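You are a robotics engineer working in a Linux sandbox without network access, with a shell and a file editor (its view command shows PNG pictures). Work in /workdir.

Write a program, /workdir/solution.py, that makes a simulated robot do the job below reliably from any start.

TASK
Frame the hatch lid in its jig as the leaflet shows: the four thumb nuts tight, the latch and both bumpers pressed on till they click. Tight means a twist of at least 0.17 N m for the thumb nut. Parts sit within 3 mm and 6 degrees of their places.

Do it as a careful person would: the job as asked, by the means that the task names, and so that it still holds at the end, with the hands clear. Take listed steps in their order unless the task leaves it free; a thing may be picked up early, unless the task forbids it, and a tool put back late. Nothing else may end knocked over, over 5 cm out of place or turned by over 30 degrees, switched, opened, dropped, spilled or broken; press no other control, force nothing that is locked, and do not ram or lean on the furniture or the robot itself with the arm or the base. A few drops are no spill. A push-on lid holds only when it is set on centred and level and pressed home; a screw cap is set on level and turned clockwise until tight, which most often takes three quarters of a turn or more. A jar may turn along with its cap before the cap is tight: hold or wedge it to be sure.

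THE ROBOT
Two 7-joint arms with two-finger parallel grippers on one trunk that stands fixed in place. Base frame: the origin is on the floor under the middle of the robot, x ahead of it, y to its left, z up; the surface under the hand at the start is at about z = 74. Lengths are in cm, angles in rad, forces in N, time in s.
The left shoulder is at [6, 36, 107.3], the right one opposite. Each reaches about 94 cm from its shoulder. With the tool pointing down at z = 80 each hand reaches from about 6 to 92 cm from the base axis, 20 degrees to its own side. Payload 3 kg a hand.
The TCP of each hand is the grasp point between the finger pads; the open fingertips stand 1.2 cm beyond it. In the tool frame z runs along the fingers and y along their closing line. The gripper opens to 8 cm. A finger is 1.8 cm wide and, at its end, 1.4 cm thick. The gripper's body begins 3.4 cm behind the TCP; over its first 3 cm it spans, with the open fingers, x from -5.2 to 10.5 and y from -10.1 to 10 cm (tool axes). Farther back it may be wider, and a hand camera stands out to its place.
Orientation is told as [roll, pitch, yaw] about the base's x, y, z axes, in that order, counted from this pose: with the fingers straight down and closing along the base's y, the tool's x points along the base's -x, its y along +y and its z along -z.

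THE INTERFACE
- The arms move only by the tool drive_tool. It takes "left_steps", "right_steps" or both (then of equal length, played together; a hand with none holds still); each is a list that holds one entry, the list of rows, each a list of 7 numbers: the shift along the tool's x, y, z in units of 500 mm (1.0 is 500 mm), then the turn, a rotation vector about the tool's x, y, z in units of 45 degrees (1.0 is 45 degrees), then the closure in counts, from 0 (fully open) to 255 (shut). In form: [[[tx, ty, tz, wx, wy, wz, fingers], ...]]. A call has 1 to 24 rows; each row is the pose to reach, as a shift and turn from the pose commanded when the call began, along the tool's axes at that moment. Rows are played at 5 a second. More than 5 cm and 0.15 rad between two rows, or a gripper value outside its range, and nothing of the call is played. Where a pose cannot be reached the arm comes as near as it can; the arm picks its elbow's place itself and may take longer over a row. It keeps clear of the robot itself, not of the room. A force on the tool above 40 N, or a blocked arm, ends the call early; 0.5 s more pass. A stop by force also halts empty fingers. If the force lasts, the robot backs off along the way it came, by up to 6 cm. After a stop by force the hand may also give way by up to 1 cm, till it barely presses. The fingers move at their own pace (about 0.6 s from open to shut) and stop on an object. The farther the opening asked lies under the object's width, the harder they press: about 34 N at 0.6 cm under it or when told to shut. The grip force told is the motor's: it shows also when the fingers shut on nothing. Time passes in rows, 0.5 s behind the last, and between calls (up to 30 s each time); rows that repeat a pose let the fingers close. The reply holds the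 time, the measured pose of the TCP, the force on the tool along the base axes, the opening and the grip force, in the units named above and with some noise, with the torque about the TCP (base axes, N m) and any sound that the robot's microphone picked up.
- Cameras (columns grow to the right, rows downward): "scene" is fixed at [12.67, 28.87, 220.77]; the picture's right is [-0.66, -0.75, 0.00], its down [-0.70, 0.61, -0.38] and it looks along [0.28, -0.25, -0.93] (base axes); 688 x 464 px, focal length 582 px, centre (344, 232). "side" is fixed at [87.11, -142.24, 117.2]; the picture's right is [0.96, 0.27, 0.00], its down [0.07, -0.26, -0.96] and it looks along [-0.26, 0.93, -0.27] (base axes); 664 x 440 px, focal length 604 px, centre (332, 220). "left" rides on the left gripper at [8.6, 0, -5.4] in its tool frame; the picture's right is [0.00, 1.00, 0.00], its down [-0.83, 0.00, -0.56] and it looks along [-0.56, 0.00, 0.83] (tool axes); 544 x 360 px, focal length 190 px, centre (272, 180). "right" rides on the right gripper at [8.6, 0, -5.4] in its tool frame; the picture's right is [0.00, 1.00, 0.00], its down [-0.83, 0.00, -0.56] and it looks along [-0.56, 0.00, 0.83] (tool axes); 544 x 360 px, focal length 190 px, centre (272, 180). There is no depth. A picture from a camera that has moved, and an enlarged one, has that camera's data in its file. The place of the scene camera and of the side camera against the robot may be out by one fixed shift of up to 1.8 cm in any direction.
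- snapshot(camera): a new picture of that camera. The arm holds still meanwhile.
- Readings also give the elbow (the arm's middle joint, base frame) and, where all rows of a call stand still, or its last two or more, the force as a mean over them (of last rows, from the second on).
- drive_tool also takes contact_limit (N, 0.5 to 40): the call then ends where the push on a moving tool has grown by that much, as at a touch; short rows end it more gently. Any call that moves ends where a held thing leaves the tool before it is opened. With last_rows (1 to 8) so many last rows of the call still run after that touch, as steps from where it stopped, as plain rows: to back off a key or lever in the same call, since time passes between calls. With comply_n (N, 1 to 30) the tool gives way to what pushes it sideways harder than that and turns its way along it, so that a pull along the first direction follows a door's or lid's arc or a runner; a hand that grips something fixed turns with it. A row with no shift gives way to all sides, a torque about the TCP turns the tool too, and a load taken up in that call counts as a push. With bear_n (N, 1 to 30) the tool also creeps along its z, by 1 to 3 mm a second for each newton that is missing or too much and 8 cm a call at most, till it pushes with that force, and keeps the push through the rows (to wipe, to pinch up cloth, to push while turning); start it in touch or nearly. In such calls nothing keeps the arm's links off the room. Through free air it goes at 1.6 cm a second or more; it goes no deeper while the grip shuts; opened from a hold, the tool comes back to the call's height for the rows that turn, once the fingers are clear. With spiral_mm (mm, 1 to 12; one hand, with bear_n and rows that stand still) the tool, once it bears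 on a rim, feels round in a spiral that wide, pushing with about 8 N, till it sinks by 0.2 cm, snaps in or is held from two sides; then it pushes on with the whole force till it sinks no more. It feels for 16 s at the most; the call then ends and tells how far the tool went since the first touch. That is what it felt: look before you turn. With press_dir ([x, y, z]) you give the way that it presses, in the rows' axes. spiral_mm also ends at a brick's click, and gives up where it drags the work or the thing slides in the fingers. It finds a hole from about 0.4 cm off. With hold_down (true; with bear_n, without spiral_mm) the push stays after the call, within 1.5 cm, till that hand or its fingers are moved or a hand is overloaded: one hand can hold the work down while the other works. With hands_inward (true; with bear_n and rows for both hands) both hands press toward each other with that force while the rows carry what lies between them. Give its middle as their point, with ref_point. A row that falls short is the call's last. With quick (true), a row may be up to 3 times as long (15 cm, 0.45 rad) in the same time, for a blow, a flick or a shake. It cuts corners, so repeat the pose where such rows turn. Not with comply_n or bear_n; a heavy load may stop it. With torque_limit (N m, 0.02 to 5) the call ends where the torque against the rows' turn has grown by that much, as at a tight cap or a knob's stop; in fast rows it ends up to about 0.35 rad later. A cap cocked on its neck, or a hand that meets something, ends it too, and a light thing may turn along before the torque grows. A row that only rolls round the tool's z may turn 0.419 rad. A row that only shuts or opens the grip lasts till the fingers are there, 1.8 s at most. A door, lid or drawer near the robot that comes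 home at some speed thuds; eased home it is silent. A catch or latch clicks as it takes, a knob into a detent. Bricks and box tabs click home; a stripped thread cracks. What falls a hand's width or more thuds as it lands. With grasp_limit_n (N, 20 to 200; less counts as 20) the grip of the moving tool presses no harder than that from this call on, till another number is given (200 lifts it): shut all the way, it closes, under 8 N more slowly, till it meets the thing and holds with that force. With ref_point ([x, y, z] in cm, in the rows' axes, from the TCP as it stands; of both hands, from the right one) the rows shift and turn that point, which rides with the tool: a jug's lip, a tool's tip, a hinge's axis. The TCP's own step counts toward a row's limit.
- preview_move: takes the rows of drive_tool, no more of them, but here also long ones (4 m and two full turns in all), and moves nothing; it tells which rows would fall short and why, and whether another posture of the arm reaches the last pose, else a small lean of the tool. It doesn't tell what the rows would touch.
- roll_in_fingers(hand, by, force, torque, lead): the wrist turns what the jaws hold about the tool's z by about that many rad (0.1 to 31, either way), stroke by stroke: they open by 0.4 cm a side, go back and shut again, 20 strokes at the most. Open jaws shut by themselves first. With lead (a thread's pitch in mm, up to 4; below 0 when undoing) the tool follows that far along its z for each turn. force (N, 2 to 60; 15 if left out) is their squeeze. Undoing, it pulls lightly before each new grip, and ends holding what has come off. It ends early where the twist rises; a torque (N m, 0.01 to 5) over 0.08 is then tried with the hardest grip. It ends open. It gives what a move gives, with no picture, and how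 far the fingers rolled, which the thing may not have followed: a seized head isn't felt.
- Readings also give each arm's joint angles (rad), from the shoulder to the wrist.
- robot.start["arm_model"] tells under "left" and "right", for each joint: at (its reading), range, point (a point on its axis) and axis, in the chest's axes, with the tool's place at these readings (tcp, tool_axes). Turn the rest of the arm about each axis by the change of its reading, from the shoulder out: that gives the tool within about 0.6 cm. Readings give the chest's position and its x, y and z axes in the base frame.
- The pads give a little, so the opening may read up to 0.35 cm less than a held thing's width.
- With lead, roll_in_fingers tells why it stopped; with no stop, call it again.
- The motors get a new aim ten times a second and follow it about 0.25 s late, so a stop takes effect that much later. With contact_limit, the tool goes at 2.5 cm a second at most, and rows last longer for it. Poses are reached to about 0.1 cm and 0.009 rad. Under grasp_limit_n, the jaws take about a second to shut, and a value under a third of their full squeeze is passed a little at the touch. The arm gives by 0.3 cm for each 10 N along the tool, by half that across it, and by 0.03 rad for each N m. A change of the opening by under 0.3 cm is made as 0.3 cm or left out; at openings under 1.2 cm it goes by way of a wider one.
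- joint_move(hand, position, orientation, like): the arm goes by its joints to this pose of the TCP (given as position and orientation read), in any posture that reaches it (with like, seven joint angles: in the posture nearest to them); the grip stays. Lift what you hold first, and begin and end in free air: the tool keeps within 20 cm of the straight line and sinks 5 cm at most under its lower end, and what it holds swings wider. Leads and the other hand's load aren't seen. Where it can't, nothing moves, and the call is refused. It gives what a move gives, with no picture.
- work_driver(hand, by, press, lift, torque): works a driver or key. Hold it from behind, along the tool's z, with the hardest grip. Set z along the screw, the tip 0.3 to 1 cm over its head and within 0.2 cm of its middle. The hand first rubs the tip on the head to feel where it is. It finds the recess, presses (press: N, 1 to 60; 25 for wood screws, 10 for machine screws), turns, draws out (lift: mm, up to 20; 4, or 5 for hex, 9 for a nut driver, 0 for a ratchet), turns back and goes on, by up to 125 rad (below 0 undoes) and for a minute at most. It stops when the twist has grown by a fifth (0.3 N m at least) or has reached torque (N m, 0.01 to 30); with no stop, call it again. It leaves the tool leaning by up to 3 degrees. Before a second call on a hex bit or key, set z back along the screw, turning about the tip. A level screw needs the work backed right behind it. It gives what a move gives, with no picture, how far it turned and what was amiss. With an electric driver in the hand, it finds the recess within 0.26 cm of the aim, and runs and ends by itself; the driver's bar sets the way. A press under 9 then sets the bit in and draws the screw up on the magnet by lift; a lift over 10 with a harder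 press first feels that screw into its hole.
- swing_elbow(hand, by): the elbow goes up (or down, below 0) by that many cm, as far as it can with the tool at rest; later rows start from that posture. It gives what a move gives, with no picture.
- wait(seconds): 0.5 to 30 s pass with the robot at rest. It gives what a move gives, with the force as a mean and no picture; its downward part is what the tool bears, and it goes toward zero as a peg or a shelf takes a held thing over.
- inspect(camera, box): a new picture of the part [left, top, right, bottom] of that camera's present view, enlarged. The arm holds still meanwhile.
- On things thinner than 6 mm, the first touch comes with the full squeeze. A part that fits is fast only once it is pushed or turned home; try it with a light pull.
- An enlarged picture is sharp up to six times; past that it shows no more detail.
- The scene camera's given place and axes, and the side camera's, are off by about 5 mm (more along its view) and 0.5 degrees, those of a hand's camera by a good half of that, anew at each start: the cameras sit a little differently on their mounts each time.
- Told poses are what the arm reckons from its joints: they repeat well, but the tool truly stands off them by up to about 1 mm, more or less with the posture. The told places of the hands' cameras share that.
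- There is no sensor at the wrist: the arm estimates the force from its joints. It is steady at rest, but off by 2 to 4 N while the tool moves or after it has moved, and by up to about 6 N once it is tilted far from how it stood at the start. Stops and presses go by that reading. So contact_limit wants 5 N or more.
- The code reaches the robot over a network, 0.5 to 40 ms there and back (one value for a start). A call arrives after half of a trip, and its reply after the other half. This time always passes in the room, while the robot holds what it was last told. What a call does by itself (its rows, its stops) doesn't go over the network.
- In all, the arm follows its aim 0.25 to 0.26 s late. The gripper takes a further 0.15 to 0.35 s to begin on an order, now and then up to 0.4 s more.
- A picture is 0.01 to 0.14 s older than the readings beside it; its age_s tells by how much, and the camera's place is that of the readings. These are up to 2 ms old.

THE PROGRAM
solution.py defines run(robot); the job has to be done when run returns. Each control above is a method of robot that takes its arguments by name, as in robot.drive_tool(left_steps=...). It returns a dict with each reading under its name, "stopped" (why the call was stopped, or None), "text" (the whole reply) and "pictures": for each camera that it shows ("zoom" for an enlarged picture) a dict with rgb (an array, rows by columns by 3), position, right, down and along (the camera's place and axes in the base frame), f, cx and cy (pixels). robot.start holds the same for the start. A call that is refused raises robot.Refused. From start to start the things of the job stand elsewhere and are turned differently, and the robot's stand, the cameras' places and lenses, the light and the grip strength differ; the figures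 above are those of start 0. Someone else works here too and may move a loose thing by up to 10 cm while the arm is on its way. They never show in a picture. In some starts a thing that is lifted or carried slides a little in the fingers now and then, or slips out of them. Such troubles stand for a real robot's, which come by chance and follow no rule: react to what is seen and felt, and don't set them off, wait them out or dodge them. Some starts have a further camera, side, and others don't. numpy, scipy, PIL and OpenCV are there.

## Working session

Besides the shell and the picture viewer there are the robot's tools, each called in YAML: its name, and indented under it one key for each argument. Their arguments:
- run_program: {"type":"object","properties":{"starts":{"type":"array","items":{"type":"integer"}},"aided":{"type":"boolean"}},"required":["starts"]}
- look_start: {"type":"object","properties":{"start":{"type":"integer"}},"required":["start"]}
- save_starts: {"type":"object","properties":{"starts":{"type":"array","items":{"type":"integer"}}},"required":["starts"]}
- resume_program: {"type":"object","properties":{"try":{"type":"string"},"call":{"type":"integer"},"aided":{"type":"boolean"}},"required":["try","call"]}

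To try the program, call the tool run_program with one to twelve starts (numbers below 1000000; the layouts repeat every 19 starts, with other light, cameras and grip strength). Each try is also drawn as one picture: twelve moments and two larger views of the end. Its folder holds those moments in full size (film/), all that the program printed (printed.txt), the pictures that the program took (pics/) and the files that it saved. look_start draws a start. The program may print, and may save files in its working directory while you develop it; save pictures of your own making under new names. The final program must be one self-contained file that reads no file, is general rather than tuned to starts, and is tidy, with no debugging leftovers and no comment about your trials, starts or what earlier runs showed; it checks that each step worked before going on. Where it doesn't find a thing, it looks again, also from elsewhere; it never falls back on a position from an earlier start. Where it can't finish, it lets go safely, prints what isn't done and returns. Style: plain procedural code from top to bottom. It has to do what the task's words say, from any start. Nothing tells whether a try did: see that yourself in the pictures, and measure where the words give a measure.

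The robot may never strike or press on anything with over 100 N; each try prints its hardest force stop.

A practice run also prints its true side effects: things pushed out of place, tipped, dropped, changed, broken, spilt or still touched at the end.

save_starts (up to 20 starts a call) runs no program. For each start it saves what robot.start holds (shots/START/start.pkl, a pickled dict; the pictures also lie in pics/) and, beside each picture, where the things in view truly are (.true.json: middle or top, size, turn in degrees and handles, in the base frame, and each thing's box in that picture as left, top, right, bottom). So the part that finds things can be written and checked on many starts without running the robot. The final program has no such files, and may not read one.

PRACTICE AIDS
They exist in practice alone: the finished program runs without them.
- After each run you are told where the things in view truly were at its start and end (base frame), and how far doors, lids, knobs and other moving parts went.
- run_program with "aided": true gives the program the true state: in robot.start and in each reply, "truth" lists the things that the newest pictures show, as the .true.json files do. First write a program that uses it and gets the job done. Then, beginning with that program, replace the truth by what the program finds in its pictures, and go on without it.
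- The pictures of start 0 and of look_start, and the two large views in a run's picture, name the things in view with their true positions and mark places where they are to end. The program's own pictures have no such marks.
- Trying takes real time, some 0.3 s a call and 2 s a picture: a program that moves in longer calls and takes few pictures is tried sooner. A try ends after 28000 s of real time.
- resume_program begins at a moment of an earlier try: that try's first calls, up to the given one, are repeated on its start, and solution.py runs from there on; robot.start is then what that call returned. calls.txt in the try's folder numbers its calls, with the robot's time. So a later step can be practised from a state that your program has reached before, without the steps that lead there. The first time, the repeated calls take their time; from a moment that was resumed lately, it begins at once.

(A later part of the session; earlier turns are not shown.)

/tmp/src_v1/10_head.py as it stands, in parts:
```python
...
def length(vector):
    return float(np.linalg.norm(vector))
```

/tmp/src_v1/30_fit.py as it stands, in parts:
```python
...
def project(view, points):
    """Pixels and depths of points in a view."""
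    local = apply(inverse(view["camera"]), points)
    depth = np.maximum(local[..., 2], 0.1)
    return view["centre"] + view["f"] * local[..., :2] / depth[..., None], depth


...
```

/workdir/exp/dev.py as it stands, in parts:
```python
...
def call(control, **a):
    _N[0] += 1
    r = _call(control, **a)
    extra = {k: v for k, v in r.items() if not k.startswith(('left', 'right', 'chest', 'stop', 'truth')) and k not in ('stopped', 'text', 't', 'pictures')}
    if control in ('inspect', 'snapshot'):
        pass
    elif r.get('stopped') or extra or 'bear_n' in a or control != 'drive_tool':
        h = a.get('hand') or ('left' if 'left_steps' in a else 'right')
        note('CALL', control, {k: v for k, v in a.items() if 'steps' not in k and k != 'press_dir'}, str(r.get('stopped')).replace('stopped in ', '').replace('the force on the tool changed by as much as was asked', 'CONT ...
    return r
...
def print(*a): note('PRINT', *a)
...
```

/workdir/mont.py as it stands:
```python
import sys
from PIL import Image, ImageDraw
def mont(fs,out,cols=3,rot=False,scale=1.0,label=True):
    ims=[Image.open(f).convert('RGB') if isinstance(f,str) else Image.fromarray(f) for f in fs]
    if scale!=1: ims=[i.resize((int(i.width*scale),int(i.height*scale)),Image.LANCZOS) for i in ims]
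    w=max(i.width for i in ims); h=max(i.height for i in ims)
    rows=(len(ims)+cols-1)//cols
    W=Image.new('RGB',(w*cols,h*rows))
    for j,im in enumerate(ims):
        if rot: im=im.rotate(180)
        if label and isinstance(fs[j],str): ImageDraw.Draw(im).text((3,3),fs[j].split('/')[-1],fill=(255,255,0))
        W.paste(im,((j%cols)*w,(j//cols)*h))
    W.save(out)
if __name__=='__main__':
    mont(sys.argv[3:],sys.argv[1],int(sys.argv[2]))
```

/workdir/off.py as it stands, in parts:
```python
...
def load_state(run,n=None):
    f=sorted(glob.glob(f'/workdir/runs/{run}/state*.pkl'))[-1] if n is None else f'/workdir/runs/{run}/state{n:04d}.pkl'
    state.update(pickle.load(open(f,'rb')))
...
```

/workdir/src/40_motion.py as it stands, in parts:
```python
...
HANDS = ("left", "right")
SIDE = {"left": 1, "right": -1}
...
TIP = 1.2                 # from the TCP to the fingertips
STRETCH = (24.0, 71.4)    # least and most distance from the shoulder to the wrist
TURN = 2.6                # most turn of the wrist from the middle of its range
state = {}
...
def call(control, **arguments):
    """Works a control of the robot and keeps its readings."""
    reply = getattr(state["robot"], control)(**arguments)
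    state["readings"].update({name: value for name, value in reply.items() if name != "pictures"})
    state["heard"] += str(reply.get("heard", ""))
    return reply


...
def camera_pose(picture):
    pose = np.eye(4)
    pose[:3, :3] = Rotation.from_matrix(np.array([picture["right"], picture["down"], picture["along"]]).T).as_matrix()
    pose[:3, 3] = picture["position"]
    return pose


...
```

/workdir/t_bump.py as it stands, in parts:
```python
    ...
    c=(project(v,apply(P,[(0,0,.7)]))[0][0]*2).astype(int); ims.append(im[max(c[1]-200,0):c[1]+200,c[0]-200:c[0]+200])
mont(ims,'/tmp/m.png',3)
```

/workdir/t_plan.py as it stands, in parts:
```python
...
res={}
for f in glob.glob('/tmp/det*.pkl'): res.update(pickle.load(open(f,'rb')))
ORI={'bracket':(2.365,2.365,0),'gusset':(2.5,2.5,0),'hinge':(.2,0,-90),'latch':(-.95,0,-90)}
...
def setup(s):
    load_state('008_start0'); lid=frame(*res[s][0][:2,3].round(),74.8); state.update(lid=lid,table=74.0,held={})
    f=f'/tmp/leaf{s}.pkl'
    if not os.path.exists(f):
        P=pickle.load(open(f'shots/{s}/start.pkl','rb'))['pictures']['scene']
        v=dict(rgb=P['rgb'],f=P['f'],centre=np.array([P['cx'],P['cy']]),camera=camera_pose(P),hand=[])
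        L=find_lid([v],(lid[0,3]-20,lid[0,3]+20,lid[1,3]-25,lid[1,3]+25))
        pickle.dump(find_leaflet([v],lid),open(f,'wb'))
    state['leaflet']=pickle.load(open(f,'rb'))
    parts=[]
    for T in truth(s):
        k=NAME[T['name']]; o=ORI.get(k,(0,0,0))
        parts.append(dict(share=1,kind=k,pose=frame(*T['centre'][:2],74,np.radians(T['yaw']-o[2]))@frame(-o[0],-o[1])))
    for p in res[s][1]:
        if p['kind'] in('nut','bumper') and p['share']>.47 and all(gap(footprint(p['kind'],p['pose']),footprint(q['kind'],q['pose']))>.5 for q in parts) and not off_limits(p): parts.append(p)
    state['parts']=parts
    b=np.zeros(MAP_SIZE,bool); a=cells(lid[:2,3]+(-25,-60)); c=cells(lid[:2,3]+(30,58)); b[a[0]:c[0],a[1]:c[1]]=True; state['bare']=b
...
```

run_program:
  starts: [19,40,42,24,27,28]

```text
start 19: the program ran to its end; ended at 433 s after 393 calls; force stops 1, the hardest at 40 N; side effects: none; picture: runs/017_start19/film.png
truly, at the start (base frame, cm): drilled corner bracket middle [42.8, 17.5, 74.6], turned 45.0 degrees; drilled corner bracket middle [56.0, 24.6, 74.6], turned -70.0 degrees; drilled corner bracket middle [43.1, 28.6, 74.6], turned 169.0 degrees; drilled corner bracket middle [68.9, 18.1, 74.6], turned -94.0 degrees; long frame tube middle [73.5, -24.0, 74.6], turned 174.0 degrees; short frame tube middle [72.7, 43.8, 74.6], turned -173.0 degrees; cross rib middle [80.0, -39.0, 74.6], turned -106.0 degrees; corner gusset middle [46.2, 41.8, 74.6], turned -21.0 degrees; long frame tube middle [64.4, -60.5, 74.6], turned -41.0 degrees; short frame tube middle [78.9, 0.6, 74.6], turned 166.0 degrees; cross rib middle [62.9, -35.0, 74.6], turned -173.0 degrees; corner gusset middle [66.8, 32.2, 74.6], turned 59.0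 degrees; lid hinge middle [40.5, -4.0, 75.3], turned -92.0 degrees; slam latch middle [70.1, -42.9, 75.4], turned -162.0 degrees; thumb nut middle [56.8, -27.6, 74.9], turned 58.0 degrees; thumb nut middle [50.9, -26.9, 74.9], turned 117.0 degrees
truly, at the end (base frame, cm): drilled corner bracket middle [54.5, 5.6, 75.5], turned -90.0 degrees; drilled corner bracket middle [54.5, -15.4, 75.5], turned 0.0 degrees; drilled corner bracket middle [67.6, -15.4, 75.5], turned 89.0 degrees; drilled corner bracket middle [67.6, 5.6, 75.5], turned -178.0 degrees; long frame tube middle [63.3, -2.0, 75.5], turned -90.0 degrees; short frame tube middle [61.1, 8.0, 75.5], turned 180.0 degrees; cross rib middle [80.0, -39.0, 74.6], turned -106.0 degrees; corner gusset middle [46.2, 41.8, 74.6], turned -21.0 degrees; long frame tube middle [70.0, -4.9, 75.5], turned -90.0 degrees; short frame tube middle [61.0, -17.7, 75.5], turned 180.0 degrees; cross rib middle [62.9, -35.0, 74.6], turned -173.0 degrees; corner gusset middle [66.8, 32.2, 74.6], turned 59.0 degrees; lid hinge middle [40.5, -4.0, 75.3], turned -92.0 degrees; slam latch middle [70.1, -42.9, 75.4], turned -162.0 degrees; thumb nut middle [56.8, -27.6, 74.9], turned 58.0 degrees; thumb nut middle [50.9, -26.9, 74.9], turned 117.0 degrees
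Trouble('no long tube was found')

start 40: the program ran to its end; ended at 459 s after 441 calls; force stops 0; side effects: none; picture: runs/017_start40/film.png
truly, at the start (base frame, cm): drilled corner bracket middle [58.3, 45.4, 74.6], turned 83.0 degrees; drilled corner bracket middle [72.7, 25.7, 74.6], turned 91.0 degrees; drilled corner bracket middle [67.8, 35.3, 74.6], turned -163.0 degrees; drilled corner bracket middle [76.9, 51.4, 74.6], turned 159.0 degrees; long frame tube middle [75.7, -19.2, 74.6], turned 0.0 degrees; short frame tube middle [57.1, 27.9, 74.6], turned -178.0 degrees; cross rib middle [89.4, -18.9, 74.6], turned -81.0 degrees; corner gusset middle [56.9, 35.1, 74.6], turned 147.0 degrees; long frame tube middle [64.0, -27.3, 74.6], turned -178.0 degrees; short frame tube middle [56.8, 21.4, 74.6], turned -120.0 degrees; cross rib middle [70.0, -33.0, 74.6], turned 15.0 degrees; corner gusset middle [82.9, 36.0, 74.6], turned 148.0 degrees; lid hinge middle [48.4, 1.0, 75.3], turned 88.0 degrees; slam latch middle [62.2, -15.8, 75.4], turned 19.0 degrees; thumb nut middle [90.7, -32.4, 74.9], turned 142.0 degrees; thumb nut middle [57.4, 2.8, 74.9], turned -172.0 degrees
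truly, at the end (base frame, cm): drilled corner bracket middle [77.7, 15.6, 75.5], turned 180.0 degrees; drilled corner bracket middle [64.6, -5.5, 75.5], turned 0.0 degrees; drilled corner bracket middle [64.5, 15.6, 75.5], turned -90.0 degrees; drilled corner bracket middle [77.6, -5.5, 75.5], turned 90.0 degrees; long frame tube middle [62.2, 5.1, 75.5], turned 90.0 degrees; short frame tube middle [71.1, 18.0, 75.5], turned -180.0 degrees; cross rib middle [71.1, 9.5, 75.5], turned -180.0 degrees; corner gusset middle [56.9, 35.1, 74.6], turned 147.0 degrees; long frame tube middle [80.0, 5.0, 75.5], turned -90.0 degrees; short frame tube middle [71.0, -7.9, 75.5], turned 180.0 degrees; cross rib middle [71.1, 0.5, 75.5], turned 180.0 degrees; corner gusset middle [82.9, 36.0, 74.6], turned 148.0 degrees; lid hinge middle [80.4, 5.0, 78.2], turned -90.0 degrees; slam latch middle [62.2, -15.8, 75.4], turned 19.0 degrees; thumb nut middle [90.7, -32.4, 74.9], turned 142.0 degrees; thumb nut middle [57.4, 2.8, 74.9], turned -172.0 degrees
Trouble('no hinge was found')

start 42: the program ran to its end; ended at 294 s after 269 calls; force stops 0; side effects: none; picture: runs/017_start42/film.png
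truly, at the start (base frame, cm): drilled corner bracket middle [71.4, 30.7, 74.6], turned 134.0 degrees; drilled corner bracket middle [60.4, 24.2, 74.6], turned -178.0 degrees; drilled corner bracket middle [77.2, 42.1, 74.6], turned -156.0 degrees; drilled corner bracket middle [47.8, 23.0, 74.6], turned -155.0 degrees; long frame tube middle [77.3, 3.1, 74.6], turned 99.0 degrees; short frame tube middle [60.7, 31.9, 74.6], turned 25.0 degrees; cross rib middle [49.9, -24.6, 74.6], turned -51.0 degrees; corner gusset middle [59.4, 40.2, 74.6], turned -81.0 degrees; long frame tube middle [69.3, -22.5, 74.6], turned 19.0 degrees; short frame tube middle [50.8, 50.5, 74.6], turned 39.0 degrees; cross rib middle [87.4, -25.6, 74.6], turned 158.0 degrees; corner gusset middle [45.0, 35.1, 74.6], turned 20.0 degrees; lid hinge middle [45.4, -0.6, 75.3], turned -89.0 degrees; slam latch middle [78.6, -51.8, 75.4], turned 64.0 degrees; thumb nut middle [53.3, -37.5, 74.9], turned -168.0 degrees; thumb nut middle [61.8, -30.5, 74.9], turned -98.0 degrees
truly, at the end (base frame, cm): drilled corner bracket middle [67.6, -10.5, 75.5], turned 90.0 degrees; drilled corner bracket middle [67.7, 10.6, 75.5], turned 180.0 degrees; drilled corner bracket middle [54.5, -10.5, 75.5], turned 0.0 degrees; drilled corner bracket middle [54.5, 10.6, 75.5], turned -89.0 degrees; long frame tube middle [63.4, 3.0, 75.5], turned 89.0 degrees; short frame tube middle [61.1, 12.9, 75.5], turned 180.0 degrees; cross rib middle [49.9, -24.6, 74.6], turned -51.0 degrees; corner gusset middle [59.4, 40.2, 74.6], turned -81.0 degrees; long frame tube middle [69.9, 0.0, 75.5], turned 90.0 degrees; short frame tube middle [61.1, -12.9, 75.5], turned 0.0 degrees; cross rib middle [87.4, -25.6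, 74.6], turned 158.0 degrees; corner gusset middle [45.0, 35.1, 74.6], turned 20.0 degrees; lid hinge middle [45.4, -0.6, 75.3], turned -89.0 degrees; slam latch middle [78.6, -51.8, 75.4], turned 64.0 degrees; thumb nut middle [53.3, -37.5, 74.9], turned -168.0 degrees; thumb nut middle [61.8, -30.5, 74.9], turned -98.0 degrees
Trouble('no long tube was found')

start 24: the program ran to its end; ended at 314 s after 303 calls; force stops 0; side effects: none; picture: runs/017_start24/film.png
truly, at the start (base frame, cm): drilled corner bracket middle [59.4, 45.0, 74.6], turned 51.0 degrees; drilled corner bracket middle [75.1, 20.6, 74.6], turned 133.0 degrees; drilled corner bracket middle [81.9, 36.0, 74.6], turned -1.0 degrees; drilled corner bracket middle [47.0, 32.2, 74.6], turned 16.0 degrees; long frame tube middle [70.7, -19.8, 74.6], turned -9.0 degrees; short frame tube middle [61.3, 35.6, 74.6], turned -127.0 degrees; cross rib middle [83.1, -7.8, 74.6], turned 74.0 degrees; corner gusset middle [48.9, 21.2, 74.6], turned 172.0 degrees; long frame tube middle [49.3, -24.0, 74.6], turned 48.0 degrees; short frame tube middle [60.6, 23.4, 74.6], turned -75.0 degrees; cross rib middle [74.7, -46.9, 74.6], turned -154.0 degrees; corner gusset middle [71.7, 33.2, 74.6], turned 59.0 degrees; lid hinge middle [47.3, -0.4, 75.3], turned -88.0 degrees; slam latch middle [60.9, -39.9, 75.4], turned -126.0 degrees; thumb nut middle [79.3, -30.2, 74.9], turned -152.0 degrees; thumb nut middle [52.0, 2.0, 74.9], turned 1.0 degrees
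truly, at the end (base frame, cm): drilled corner bracket middle [59.4, 10.5, 75.5], turned -90.0 degrees; drilled corner bracket middle [72.6, 10.5, 75.5], turned 180.0 degrees; drilled corner bracket middle [72.5, -10.6, 75.5], turned 90.0 degrees; drilled corner bracket middle [59.4, -10.6, 75.5], turned 0.0 degrees; long frame tube middle [57.0, 0.1, 75.5], turned -90.0 degrees; short frame tube middle [66.0, -13.0, 75.5], turned 180.0 degrees; cross rib middle [83.1, -7.8, 74.6], turned 74.0 degrees; corner gusset middle [48.9, 21.2, 74.6], turned 172.0 degrees; long frame tube middle [74.8, 0.0, 75.5], turned 90.0 degrees; short frame tube middle [65.9, 13.0, 75.5], turned 0.0 degrees; cross rib middle [66.0, -4.5, 75.5], turned -180.0 degrees; corner gusset middle [71.7, 33.2, 74.6], turned 59.0 degrees; lid hinge middle [47.3, -0.4, 75.3], turned -88.0 degrees; slam latch middle [60.9, -39.9, 75.4], turned -126.0 degrees; thumb nut middle [79.3, -30.2, 74.9], turned -152.0 degrees; thumb nut middle [52.0, 2.0, 74.9], turned 1.0 degrees
Trouble('no way was found to get at a rib')

start 27: the program ran to its end; ended at 840 s after 723 calls; force stops 0; side effects: none; picture: runs/017_start27/film.png
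truly, at the start (base frame, cm): drilled corner bracket middle [41.6, 33.0, 74.6], turned 66.0 degrees; drilled corner bracket middle [65.0, 28.4, 74.6], turned 28.0 degrees; drilled corner bracket middle [66.4, 49.1, 74.6], turned -11.0 degrees; drilled corner bracket middle [61.1, 1.3, 74.6], turned 179.0 degrees; long frame tube middle [63.0, -12.0, 74.6], turned 85.0 degrees; short frame tube middle [28.8, 31.3, 74.6], turned 150.0 degrees; cross rib middle [27.4, -20.2, 74.6], turned -117.0 degrees; corner gusset middle [35.4, 48.4, 74.6], turned -105.0 degrees; long frame tube middle [48.9, -22.2, 74.6], turned -1.0 degrees; short frame tube middle [53.2, 24.7, 74.6], turned -48.0 degrees; cross rib middle [52.1, -34.5, 74.6], turned -14.0 degrees; corner gusset middle [51.6, 35.2, 74.6], turned -68.0 degrees; lid hinge middle [29.1, 10.1, 75.3], turned -91.0 degrees; slam latch middle [60.2, -48.9, 75.4], turned -28.0 degrees; thumb nut middle [37.3, -50.8, 74.9], turned 45.0 degrees; thumb nut middle [37.8, -39.8, 74.9], turned -2.0 degrees
truly, at the end (base frame, cm): drilled corner bracket middle [39.6, 10.5, 75.5], turned -90.0 degrees; drilled corner bracket middle [52.6, -10.6, 75.5], turned 90.0 degrees; drilled corner bracket middle [52.7, 10.5, 75.5], turned 180.0 degrees; drilled corner bracket middle [39.5, -10.6, 75.5], turned 0.0 degrees; long frame tube middle [37.2, 0.0, 75.5], turned 90.0 degrees; short frame tube middle [46.1, -13.0, 75.5], turned 0.0 degrees; cross rib middle [46.1, 4.5, 75.5], turned 180.0 degrees; corner gusset middle [39.7, -10.5, 76.8], turned 0.0 degrees; long frame tube middle [54.9, 0.0, 75.5], turned -90.0 degrees; short frame tube middle [46.1, 12.9, 75.5], turned 0.0 degrees; cross rib middle [46.1, -4.5, 75.5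], turned -180.0 degrees; corner gusset middle [39.7, 10.4, 76.8], turned -90.0 degrees; lid hinge middle [55.2, 0.0, 77.5], turned -90.0 degrees; slam latch middle [60.2, -48.9, 75.4], turned -28.0 degrees; thumb nut middle [55.0, 12.9, 77.3], turned 101.0 degrees; thumb nut middle [54.9, -12.9, 77.3], turned 177.0 degrees
Trouble('no nut was found')

start 28: the program ran to its end; ended at 392 s after 380 calls; force stops 0; side effects: none; picture: runs/017_start28/film.png
truly, at the start (base frame, cm): drilled corner bracket middle [83.7, 28.1, 74.6], turned 49.0 degrees; drilled corner bracket middle [83.3, 48.1, 74.6], turned 167.0 degrees; drilled corner bracket middle [84.7, 11.4, 74.6], turned -80.0 degrees; drilled corner bracket middle [88.0, 37.5, 74.6], turned -93.0 degrees; long frame tube middle [63.6, -10.8, 74.6], turned -3.0 degrees; short frame tube middle [56.4, 42.0, 74.6], turned 21.0 degrees; cross rib middle [74.1, -14.7, 74.6], turned 178.0 degrees; corner gusset middle [67.9, 56.7, 74.6], turned -13.0 degrees; long frame tube middle [57.2, -21.4, 74.6], turned -120.0 degrees; short frame tube middle [53.3, 31.4, 74.6], turned 179.0 degrees; cross rib middle [85.9, -23.6, 74.6], turned -17.0 degrees; corner gusset middle [68.3, 36.2, 74.6], turned -27.0 degrees; lid hinge middle [46.1, 26.0, 75.3], turned 88.0 degrees; slam latch middle [83.8, -9.4, 75.4], turned 69.0 degrees; thumb nut middle [71.6, -36.2, 74.9], turned -122.0 degrees; thumb nut middle [55.9, -40.2, 74.9], turned -104.0 degrees
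truly, at the end (base frame, cm): drilled corner bracket middle [59.4, 20.6, 75.5], turned -89.0 degrees; drilled corner bracket middle [72.6, 20.6, 75.5], turned 180.0 degrees; drilled corner bracket middle [59.6, -0.5, 75.5], turned 0.0 degrees; drilled corner bracket middle [72.6, -0.4, 75.5], turned 90.0 degrees; long frame tube middle [75.0, 10.1, 75.5], turned -90.0 degrees; short frame tube middle [66.1, -2.9, 75.5], turned -180.0 degrees; cross rib middle [71.8, -8.3, 75.9], turned 128.0 degrees; corner gusset middle [67.9, 56.7, 74.6], turned -13.0 degrees; long frame tube middle [57.1, 10.0, 75.5], turned -90.0 degrees; short frame tube middle [66.0, 22.9, 75.5], turned 180.0 degrees; cross rib middle [66.1, 5.5, 75.5], turned 0.0 degrees; corner gusset middle [68.3, 36.2, 74.6], turned -27.0 degrees; lid hinge middle [46.1, 26.0, 75.3], turned 88.0 degrees; slam latch middle [83.8, -9.4, 75.4], turned 69.0 degrees; thumb nut middle [71.6, -36.2, 74.9], turned -122.0 degrees; thumb nut middle [55.9, -40.2, 74.9], turned -104.0 degrees
Trouble('no rib was found')
```

```bash
cd /workdir; for s in 19 40 42 24 27 28; do echo == $s; grep "PLAN\|PRINT\|CALL\|LOST" runs/017_start$s/log.txt | grep -B3 -A1 "PRINT" | sed 's/drive_tool //; s/the right tool went since the first touch/went/; s/the left tool went since the first touch/went/' | cut -c1-190 | tail -22; done
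```

```text
== 19
[178 216s] PLAN short tube right [78.9, 0.6, 2.9] grip [0.25, -0.0, 1.7, 3.14, 0.28, -0.0] to [61.0, -17.9, 3.1] True
[201 236s] PLAN long tube right [73.6, -24.0, 3.0] grip [0.0, 0.0, 1.5, 3.14, 0.0, 3.14] to [69.9, -5.0, 1.6] True
[212 245s] CALL {} row 6 (right hand): the held thing left the tool {} t 240.5 [73.13, -18.73, 79.62] F [-1.4, -0.9, -0.6] w 0.0
[212 245s] PRINT the long tube slipped out of the fingers
[213 245s] LOST long tube [73.12, -18.72, 78.08, 0.0, 0.01, 2.64]
[234 265s] PLAN long tube right [64.4, -60.4, 2.4] grip [0.0, 0.0, 1.5, 3.14, 0.0, -0.0] to [69.9, -5.0, -1.6] True
[244 273s] CALL {} row 5 (right hand): the held thing left the tool {} t 273.4 [68.85, -51.29, 77.55] F [-1.1, -1.5, -2.0] w 0.0
[244 273s] PRINT the long tube slipped out of the fingers
[245 274s] LOST long tube [68.86, -51.3, 76.14, 0.0, 0.0, 2.84]
[266 290s] PLAN long tube right [67.3, -55.2, 2.7] grip [0.0, 0.0, 1.5, 3.14, 0.0, 3.14] to [69.9, -5.0, 1.6] True
[293 313s] PRINT the long tube is not seated
[294 314s] LOST long tube [69.95, -5.03, 75.11, 0.0, -0.01, 1.57]
--
[354 462s] CALL {'bear_n': 10, 'spiral_mm': 2} None {'went': [-0.08, 0.06, -0.03]} t 393.0 [69.97, -3.15, 77.72] F [-0.5, -3.6, 3.4] w 1.2
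[367 470s] CALL {'contact_limit': 9} row 6 (right hand): CONTACT {} t 398.2 [70.0, -3.22, 77.7] F [-0.2, -0.2, -0.7] w 1.2
[368 510s] CALL {'bear_n': 10, 'spiral_mm': 2} row 3 (right hand): the force on the tool passed its limit at 40 N (the readings are from after the stop) {'went': [-0.16, -0.06, 0.0]} t 411.2
[368 510s] PRINT the long tube did not go on its pins
[374 516s] LOST long tube [63.36, -2.01, 74.89, 0.0, 0.0, 1.57]
== 40
[355 344s] PLAN rib right [85.7, -19.0, 1.7] grip [-2.0, 0.12, 1.65, -3.01, 0.0, -3.14] to [71.0, 9.5, -0.0] True
[381 362s] PLAN hinge left [48.7, 1.1, 3.1] grip [1.05, 0.0, 2.2, -3.14, 0.0, -1.57] to [50.1, 32.3, 0.0] False
[397 378s] PLAN hinge left [50.1, 32.4, 0.0] grip [1.05, 0.37, 2.47, 3.14, 0.42, 1.57] to [79.8, 4.9, -0.0] True
[420 404s] PRINT the hinge is not seated
[421 405s] LOST hinge [79.86, 5.18, 76.84, 0.04, 0.01, 0.01]
== 42
[184 219s] PLAN short tube left [50.9, 50.5, 0.7] grip [0.0, 0.0, 1.5, 3.14, 0.0, -0.0] to [61.0, -12.9, 0.0] True
[205 240s] PLAN long tube right [69.3, -22.5, 0.3] grip [0.0, 0.0, 1.5, 3.14, 0.0, 3.14] to [69.9, 0.0, 1.6] True
[233 261s] PLAN long tube left [77.4, 3.1, 1.7] grip [0.0, 0.21, 1.91, 2.9, 0.0, -0.0] to [52.1, -0.0, 1.6] True
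[243 269s] PRINT the long tube was not made out in the fingers
[249 274s] LOST long tube [63.29, 2.96, 74.91, 0.0, 0.0, 1.58]
== 24
== 27
[410 389s] PLAN gusset left [33.6, 51.5, -1.8] grip [2.93, 2.93, 1.65, 3.14, 0.0, -0.79] to [37.1, -12.9, -0.0] True
[437 413s] PLAN nut right [71.4, -39.0, -0.0] grip [0.0, 0.0, 1.85, -3.14, 0.0, -2.36] to [37.1, -12.9, -0.0] True
[439 417s] CALL {} row 9 (left hand): the arm was blocked (forearm on something outside) {'the left forearm leant on something, up to 38 N': ''} t 416.0 [38.7, 39.34, 101.54] F [0.5, 0.3, -0
[439 417s] PRINT the left arm was held up on its way
[440 418s] LOST nut [71.39, -38.98, 73.95, -0.0, 0.0, -0.0]
--
[539 740s] PLAN nut right [47.6, -27.6, 0.0] grip [0.0, 0.0, 1.85, 3.14, 0.0, -0.39] to [54.9, -12.9, -0.4] True
[540 743s] CALL {} None {'hardest press of base, trunk or arm so far': '35 N'} t 561.8 [45.33, -23.05, 80.9] F [0.6, 0.0, 0.6] w 3.42
[541 744s] CALL {} None {'hardest press of base, trunk or arm so far': '35 N'} t 564.1 [47.61, -27.6, 80.3] F [-0.3, 1.5, 0.1] w 3.42
[542 744s] PRINT the nut is not where it was
[543 745s] CALL {} None {'hardest press of base, trunk or arm so far': '35 N'} t 564.8 [47.61, -27.65, 83.28] F [-0.4, 0.6, -0.2] w 3.42
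== 28
[208 241s] CALL {'bear_n': 10, 'spiral_mm': 2} row 3 (left hand): it sank and bears again, or is held from two sides {'went': [-0.29, 0.08, -1.2]} t 232.7 [65.93, 22.9, 76.52] F [1.2, 0.7, 1
[213 245s] PLAN short tube left [56.4, 42.0, 0.4] grip [0.0, 0.0, 1.5, 3.14, 0.0, -0.0] to [65.9, -2.9, -0.0] True
[221 253s] CALL {} row 5 (left hand): the held thing left the tool {} t 247.6 [61.23, 34.32, 76.78] F [0.4, -0.3, 1.5] w 0.0
[221 253s] PRINT the short tube slipped out of the fingers
[222 253s] LOST short tube [61.23, 34.34, 75.3, -0.0, -0.0, 0.3]
--
[291 312s] PLAN long tube right [57.2, -21.4, 1.0] grip [0.0, 0.0, 1.5, 3.14, 0.0, 3.14] to [57.1, 10.0, 1.6] True
[318 332s] PLAN rib right [74.0, -14.6, 3.1] grip [0.0, 0.0, 1.5, 3.14, 0.0, 3.14] to [66.0, 5.5, -0.0] True
[329 340s] CALL {} row 12 (right hand): the held thing left the tool {} t 350.9 [71.93, -7.23, 78.86] F [0.0, -0.9, -0.1] w 0.0
[329 340s] PRINT the rib slipped out of the fingers
[330 341s] LOST rib [71.86, -7.14, 77.28, -0.0, -0.0, 2.0]
```

View /workdir/runs/017_start27/film.png

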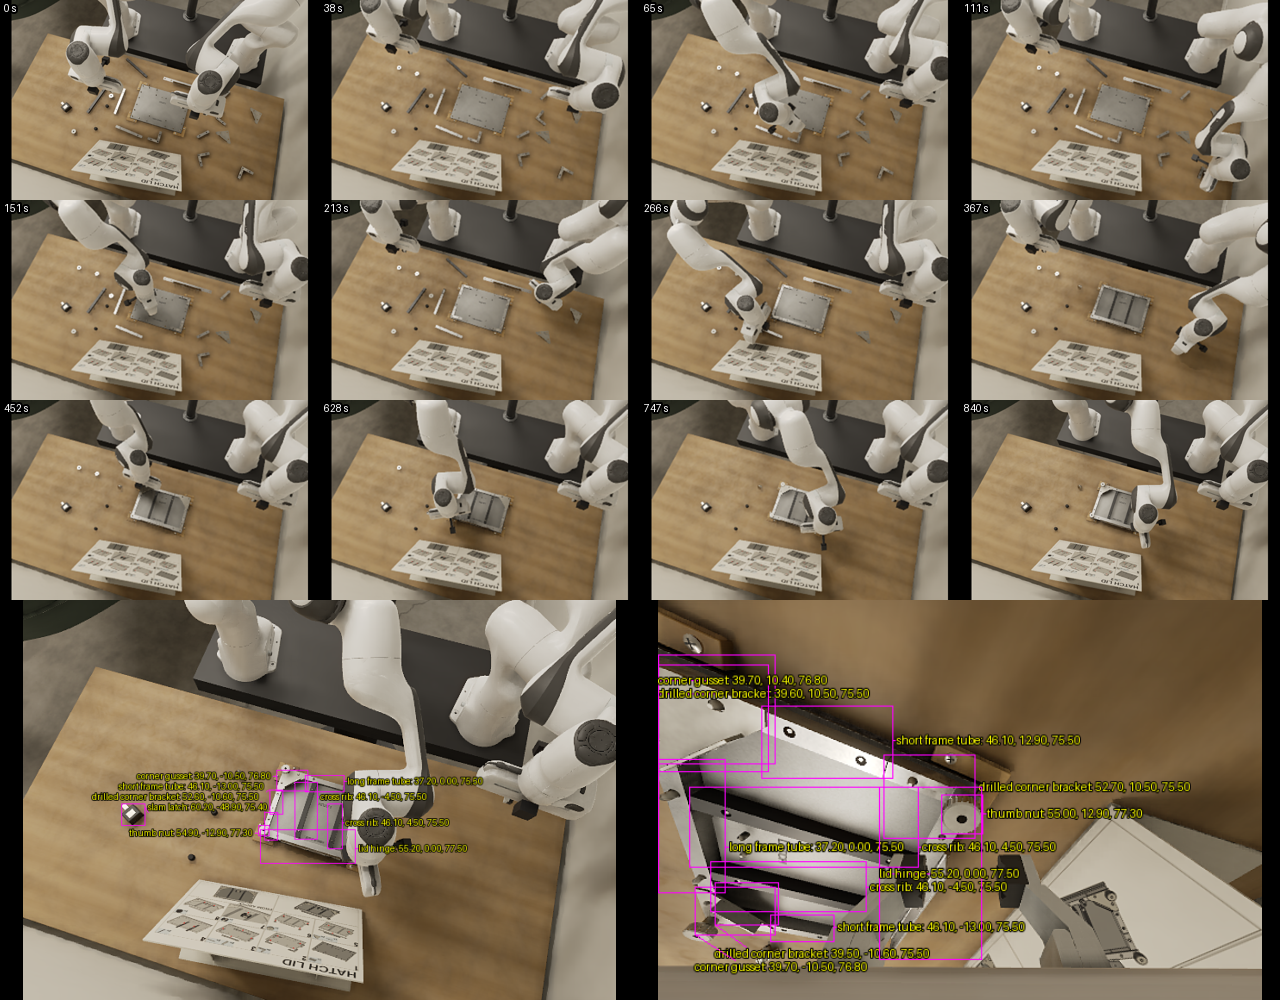

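```bash
cd /workdir && sed -i "s/'chest', 'stop', 'truth'))/'chest', 'stop', 'truth', 'hardest'))/" exp/dev.py; grep "PLAN\|PRINT\|LOST\|roll_in" runs/017_start27/log.txt | tail -12 | cut -c1-250; ls runs/017_start27/film runs/017_start27/state04*; python3 - <<'EOF'
from off import *
import os
for n in (410,437,440):
    if os.path.exists(f'runs/017_start27/state{n:04d}.pkl'):
        load_state('017_start27',n); R=state['readings']; print(n,[(k,R[k]) for k in R if k.startswith('left') and ('joint a' in k or 'elbow' in k or 'position' in k or 'orient' in k)])
print([(p['kind'],p['pose'][:2,3].round(1).tolist(),round(p['share'],2)) for p in state['parts'] if 'slot' not in p])
EOF
```

```text
[437 413s] PLAN nut right [71.4, -39.0, -0.0] grip [0.0, 0.0, 1.85, -3.14, 0.0, -2.36] to [37.1, -12.9, -0.0] True
[439 417s] PRINT the left arm was held up on its way
[440 418s] LOST nut [71.39, -38.98, 73.95, -0.0, 0.0, -0.0]
[461 431s] PLAN nut right [71.3, -39.0, -0.0] grip [0.0, 0.0, 1.85, 3.14, 0.0, 2.36] to [37.1, -12.9, 1.6] True
[534 737s] CALL roll_in_fingers {'hand': 'right', 'by': 3.0, 'lead': 1.0, 'force': 30, 'torque': 0.25} the twist at the wrist rose to the torque asked for {'hardest press of base, trunk or arm so far': '35 N', 'fingers rolled': 0.035, 'strokes': 2} t
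[539 740s] PLAN nut right [47.6, -27.6, 0.0] grip [0.0, 0.0, 1.85, 3.14, 0.0, -0.39] to [54.9, -12.9, -0.4] True
[542 744s] PRINT the nut is not where it was
[543 745s] LOST nut [47.63, -27.57, 73.95, -0.0, 0.0, 0.0]
[564 760s] PLAN nut right [37.8, -39.8, -0.0] grip [0.0, 0.0, 1.85, 3.14, 0.0, 1.96] to [54.9, -12.9, -2.8] True
[641 1029s] CALL roll_in_fingers {'hand': 'right', 'by': 3.0, 'lead': 1.0, 'force': 30, 'torque': 0.25} the twist at the wrist rose to the torque asked for {'hardest press of base, trunk or arm so far': '35 N', 'fingers rolled': 0.035, 'strokes': 2} 
[646 1032s] PLAN nut right [37.2, -50.9, -0.0] grip [0.0, 0.0, 1.85, 3.14, 0.0, -0.79] to [55.0, 12.9, 1.2] True
[718 1292s] CALL roll_in_fingers {'hand': 'right', 'by': 3.0, 'lead': 1.0, 'force': 30, 'torque': 0.25} the twist at the wrist rose to the torque asked for {'hardest press of base, trunk or arm so far': '35 N', 'fingers rolled': 0.035, 'strokes': 2} 
runs/017_start27/state0410.pkl
runs/017_start27/state0437.pkl
runs/017_start27/state0440.pkl
runs/017_start27/state0461.pkl

runs/017_start27/film:
00_0s.png
01_38s.png
02_65s.png
03_111s.png
04_151s.png
05_213s.png
06_266s.png
07_367s.png
08_452s.png
09_628s.png
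10_747s.png
11_840s.png
410 [('left_position', [40.12, 10.05, 82.3]), ('left_orientation', [-0.012, 0.01, -2.362]), ('left_joint angles', [-0.456, 0.393, 0.979, 2.569, -0.791, 0.483, -1.143]), ('left_elbow', [23.7, 37.02, 134.69])]
437 [('left_position', [40.08, -9.81, 82.38]), ('left_orientation', [0.009, 0.004, 2.353]), ('left_joint angles', [-0.113, 0.902, 1.073, 2.059, -1.072, 0.892, -2.339]), ('left_elbow', [33.89, 31.91, 123.81])]
440 [('left_position', [38.72, 39.35, 101.55]), ('left_orientation', [0.0, 0.003, -0.082]), ('left_joint angles', [-2.445, 0.864, 2.349, 2.777, -0.635, 1.143, 0.33]), ('left_elbow', [-5.8, 53.49, 132.2])]
[('latch', [60.6, -48.1], 0.83), ('bumper', [53.6, -27.9], 0.72), ('bumper', [66.7, -29.0], 0.7), ('nut', [71.4, -39.0], 0.56), ('nut', [47.6, -27.6], 0.53), ('nut', [37.2, -50.9], 0.51), ('nut', [37.7, -39.9], 0.51)]
```

```bash
cd /workdir && python3 - <<'EOF'
from off import *
res={}
for f in glob.glob('/tmp/det*.pkl'): res.update(pickle.load(open(f,'rb')))
ims=[]
for s in range(19):
    P=pickle.load(open(f'shots/{s}/start.pkl','rb'))['pictures']['scene']
    v=dict(rgb=P['rgb'],f=P['f'],centre=np.array([P['cx'],P['cy']]),camera=camera_pose(P))
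    x,y=np.meshgrid(np.arange(130,-10,-.8),np.arange(100,-100,-.8),indexing='ij')
    px=project(v,np.dstack([x,y,x*0+74]))[0].astype(np.float32)
    im=cv2.remap(P['rgb'],px,None,cv2.INTER_LINEAR)
    for yy in (60,70,-60,-70): im[::4,int((100-yy)/.8)]=(255,0,0)
    L=res[s][0]; cv2.putText(im,f'{s} {L[0,3]:.0f},{L[1,3]:.0f}',(2,12),0,.45,(255,255,0)); ims.append(im)
mont(ims,'/tmp/m.png',5)
for r in sorted(glob.glob('runs/01[57]_*')):
    o={h:[] for h in HANDS}
    for f in sorted(glob.glob(r+'/state*.pkl')):
        S=pickle.load(open(f,'rb')); R=S['readings']
        for h in HANDS:
            d=(np.array(R[h+'_position'])-S['shoulder'][h])[:2]; e=(np.array(R[h+'_elbow'])-S['shoulder'][h])[:2]
            o[h].append(int(SIDE[h]*(d[0]*e[1]-d[1]*e[0])/length(d)))
    print(r[5:],{h[0]:(min(o[h]),max(o[h])) for h in HANDS})
EOF
```

```text
015_start20 {'l': (-6, 10), 'r': (-6, 12)}
015_start21 {'l': (-8, 15), 'r': (-4, 6)}
015_start22 {'l': (-30, 20), 'r': (-1, 9)}
015_start23 {'l': (-4, 4), 'r': (-5, 18)}
017_start19 {'l': (1, 6), 'r': (-4, 14)}
017_start24 {'l': (-13, 9), 'r': (-12, 12)}
017_start27 {'l': (-14, 19), 'r': (-18, 25)}
017_start28 {'l': (-12, 19), 'r': (-1, 5)}
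017_start40 {'l': (-4, 9), 'r': (-7, 10)}
017_start42 {'l': (-5, 4), 'r': (-7, 6)}
```

View /tmp/m.png

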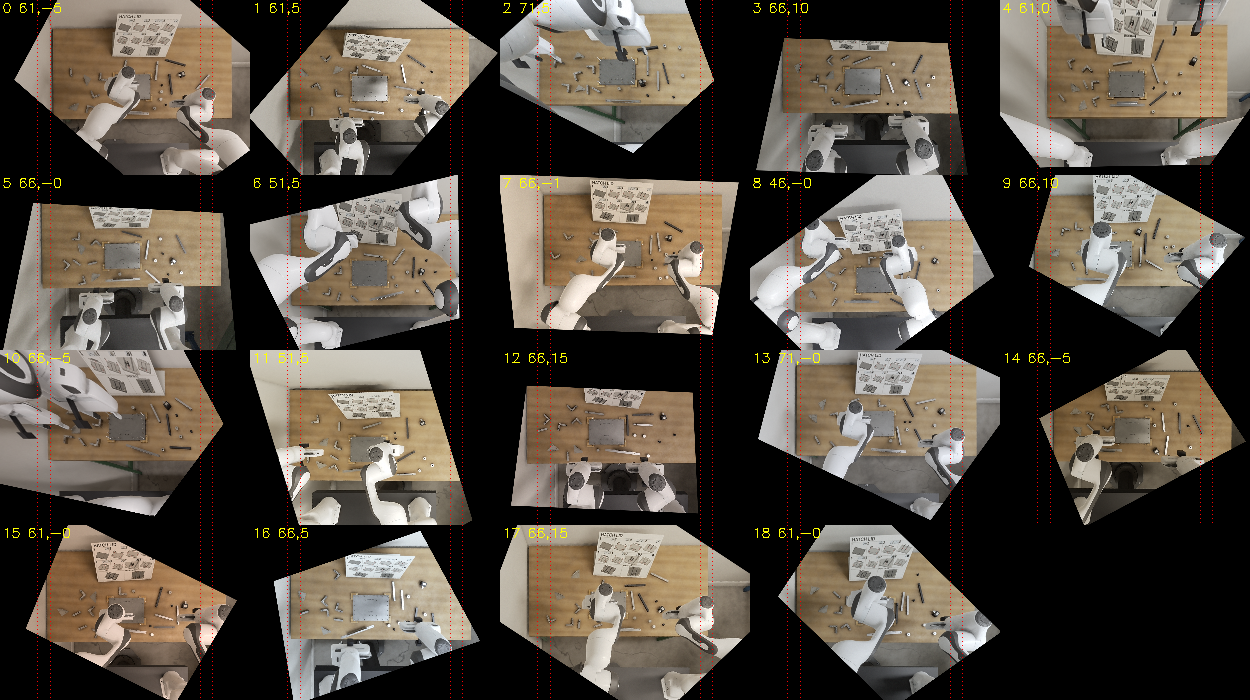

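```bash
cd /workdir; wc -l src/*.py exp/*.py; cat src/10_head.py src/20_build.py
```

```text
   61 src/10_head.py
   60 src/20_build.py
  158 src/25_shapes.py
  141 src/30_fit.py
  196 src/40_motion.py
  150 src/50_map.py
   96 src/55_room.py
   91 src/60_survey.py
  133 src/70_plan.py
  236 src/80_handle.py
   64 src/90_job.py
   64 exp/dev.py
   14 exp/survey.py
    8 exp/t1.py
   26 exp/t2.py
   18 exp/t3.py
   41 exp/t4.py
 1557 total
"""Frames the hatch lid in its jig, in the order of the leaflet.

The hand cameras do all the seeing: edge models of the parts and of the lid are
fitted to their pictures, on the table, in the fingers and in place.
Lengths are in cm, angles in rad, forces in N. A pose is a 4 x 4 matrix.
"""
import itertools

import cv2
import numpy as np
from scipy import ndimage
from scipy.optimize import least_squares
from scipy.spatial import ConvexHull
from scipy.spatial.transform import Rotation

PI = np.pi


# ------------------------------------------------------------------ poses

def frame(x=0.0, y=0.0, z=0.0, yaw=0.0):
    c, s = np.cos(yaw), np.sin(yaw)
    return np.array([[c, -s, 0, x], [s, c, 0, y], [0, 0, 1, z], [0, 0, 0, 1.0]])


def nudge(step):
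    """The pose that shifts by step[:3] and turns by the rotation vector step[3:]."""
    pose = np.eye(4)
    pose[:3, :3] = Rotation.from_rotvec(np.array(step[3:6], float)).as_matrix()
    pose[:3, 3] = step[:3]
    return pose


def inverse(pose):
    out = np.eye(4)
    out[:3, :3] = pose[:3, :3].T
    out[:3, 3] = -pose[:3, :3].T @ pose[:3, 3]
    return out


def between(a, b):
    """The shift and the turn that lead from pose a to pose b, in a's axes."""
    step = inverse(a) @ b
    return np.r_[step[:3, 3], Rotation.from_matrix(step[:3, :3]).as_rotvec()]


def apply(pose, points):
    return np.asarray(points, float) @ pose[:3, :3].T + pose[:3, 3]


def heading(pose):
    return np.arctan2(pose[1, 0], pose[0, 0])


def wrap(angle):
    return (angle + PI) % (2 * PI) - PI


def length(vector):
    return float(np.linalg.norm(vector))


# ------------------------------------------------------------------ edge models

def new_shape():
    """Edge points with their directions, round posts, and the convex solids that hide them."""
    return dict(points=np.zeros((0, 3)), along=np.zeros((0, 3)), posts=[], solids=[], corners=[])


def add_line(shape, a, b, step=0.25):
    a, b = np.array(a, float), np.array(b, float)
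    count = max(2, int(length(b - a) / step))
    share = (np.arange(count) + 1.0)[:, None] / (count + 1)
    shape["points"] = np.r_[shape["points"], a + share * (b - a)]
    shape["along"] = np.r_[shape["along"], np.tile((b - a) / length(b - a), (count, 1))]


def add_outline(shape, outline, z, step=0.25):
    for a, b in zip(outline, outline[1:] + outline[:1]):
        add_line(shape, (*a, z), (*b, z), step)


def add_ring(shape, x, y, z, radius, count=20):
    turn = (np.arange(count) + 0.5) * 2 * PI / count
    c, s, zero = np.cos(turn), np.sin(turn), np.zeros(count)
    shape["points"] = np.r_[shape["points"], np.c_[x + radius * c, y + radius * s, zero + z]]
    shape["along"] = np.r_[shape["along"], np.c_[-s, c, zero]]


def add_solid(shape, corners):
    corners = np.array(corners, float)
    planes = ConvexHull(corners).equations
    shape["solids"].append(planes[np.unique(planes.round(4) + 0.0, axis=0, return_index=True)[1]])
    shape["corners"].append(corners)


def add_prism(shape, outline, z0, z1):
    add_solid(shape, [(x, y, z) for x, y in outline for z in (z0, z1)])


def add_post(shape, x, y, z0, z1, r0, r1):
    turn = np.arange(12) * PI / 6
    add_solid(shape, [(x + r * np.cos(t), y + r * np.sin(t), z) for t in turn for z, r in ((z0, r0), (z1, r1))])
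    shape["posts"].append((x, y, z0, z1, r0, r1))


def add_shape(shape, other, pose):
    """Adds another shape that stands upright at pose."""
    shape["points"] = np.r_[shape["points"], apply(pose, other["points"])]
    shape["along"] = np.r_[shape["along"], other["along"] @ pose[:3, :3].T]
    shape["solids"] += [planes @ inverse(pose) for planes in other["solids"]]
    shape["corners"] += [apply(pose, corners) for corners in other["corners"]]
    for x, y, z0, z1, r0, r1 in other["posts"]:
        x, y, z = apply(pose, (x, y, 0))
        shape["posts"].append((x, y, z + z0, z + z1, r0, r1))
    return shape


def rectangle(x0, x1, y0, y1):
    return [(x0, y0), (x1, y0), (x1, y1), (x0, y1)]
```

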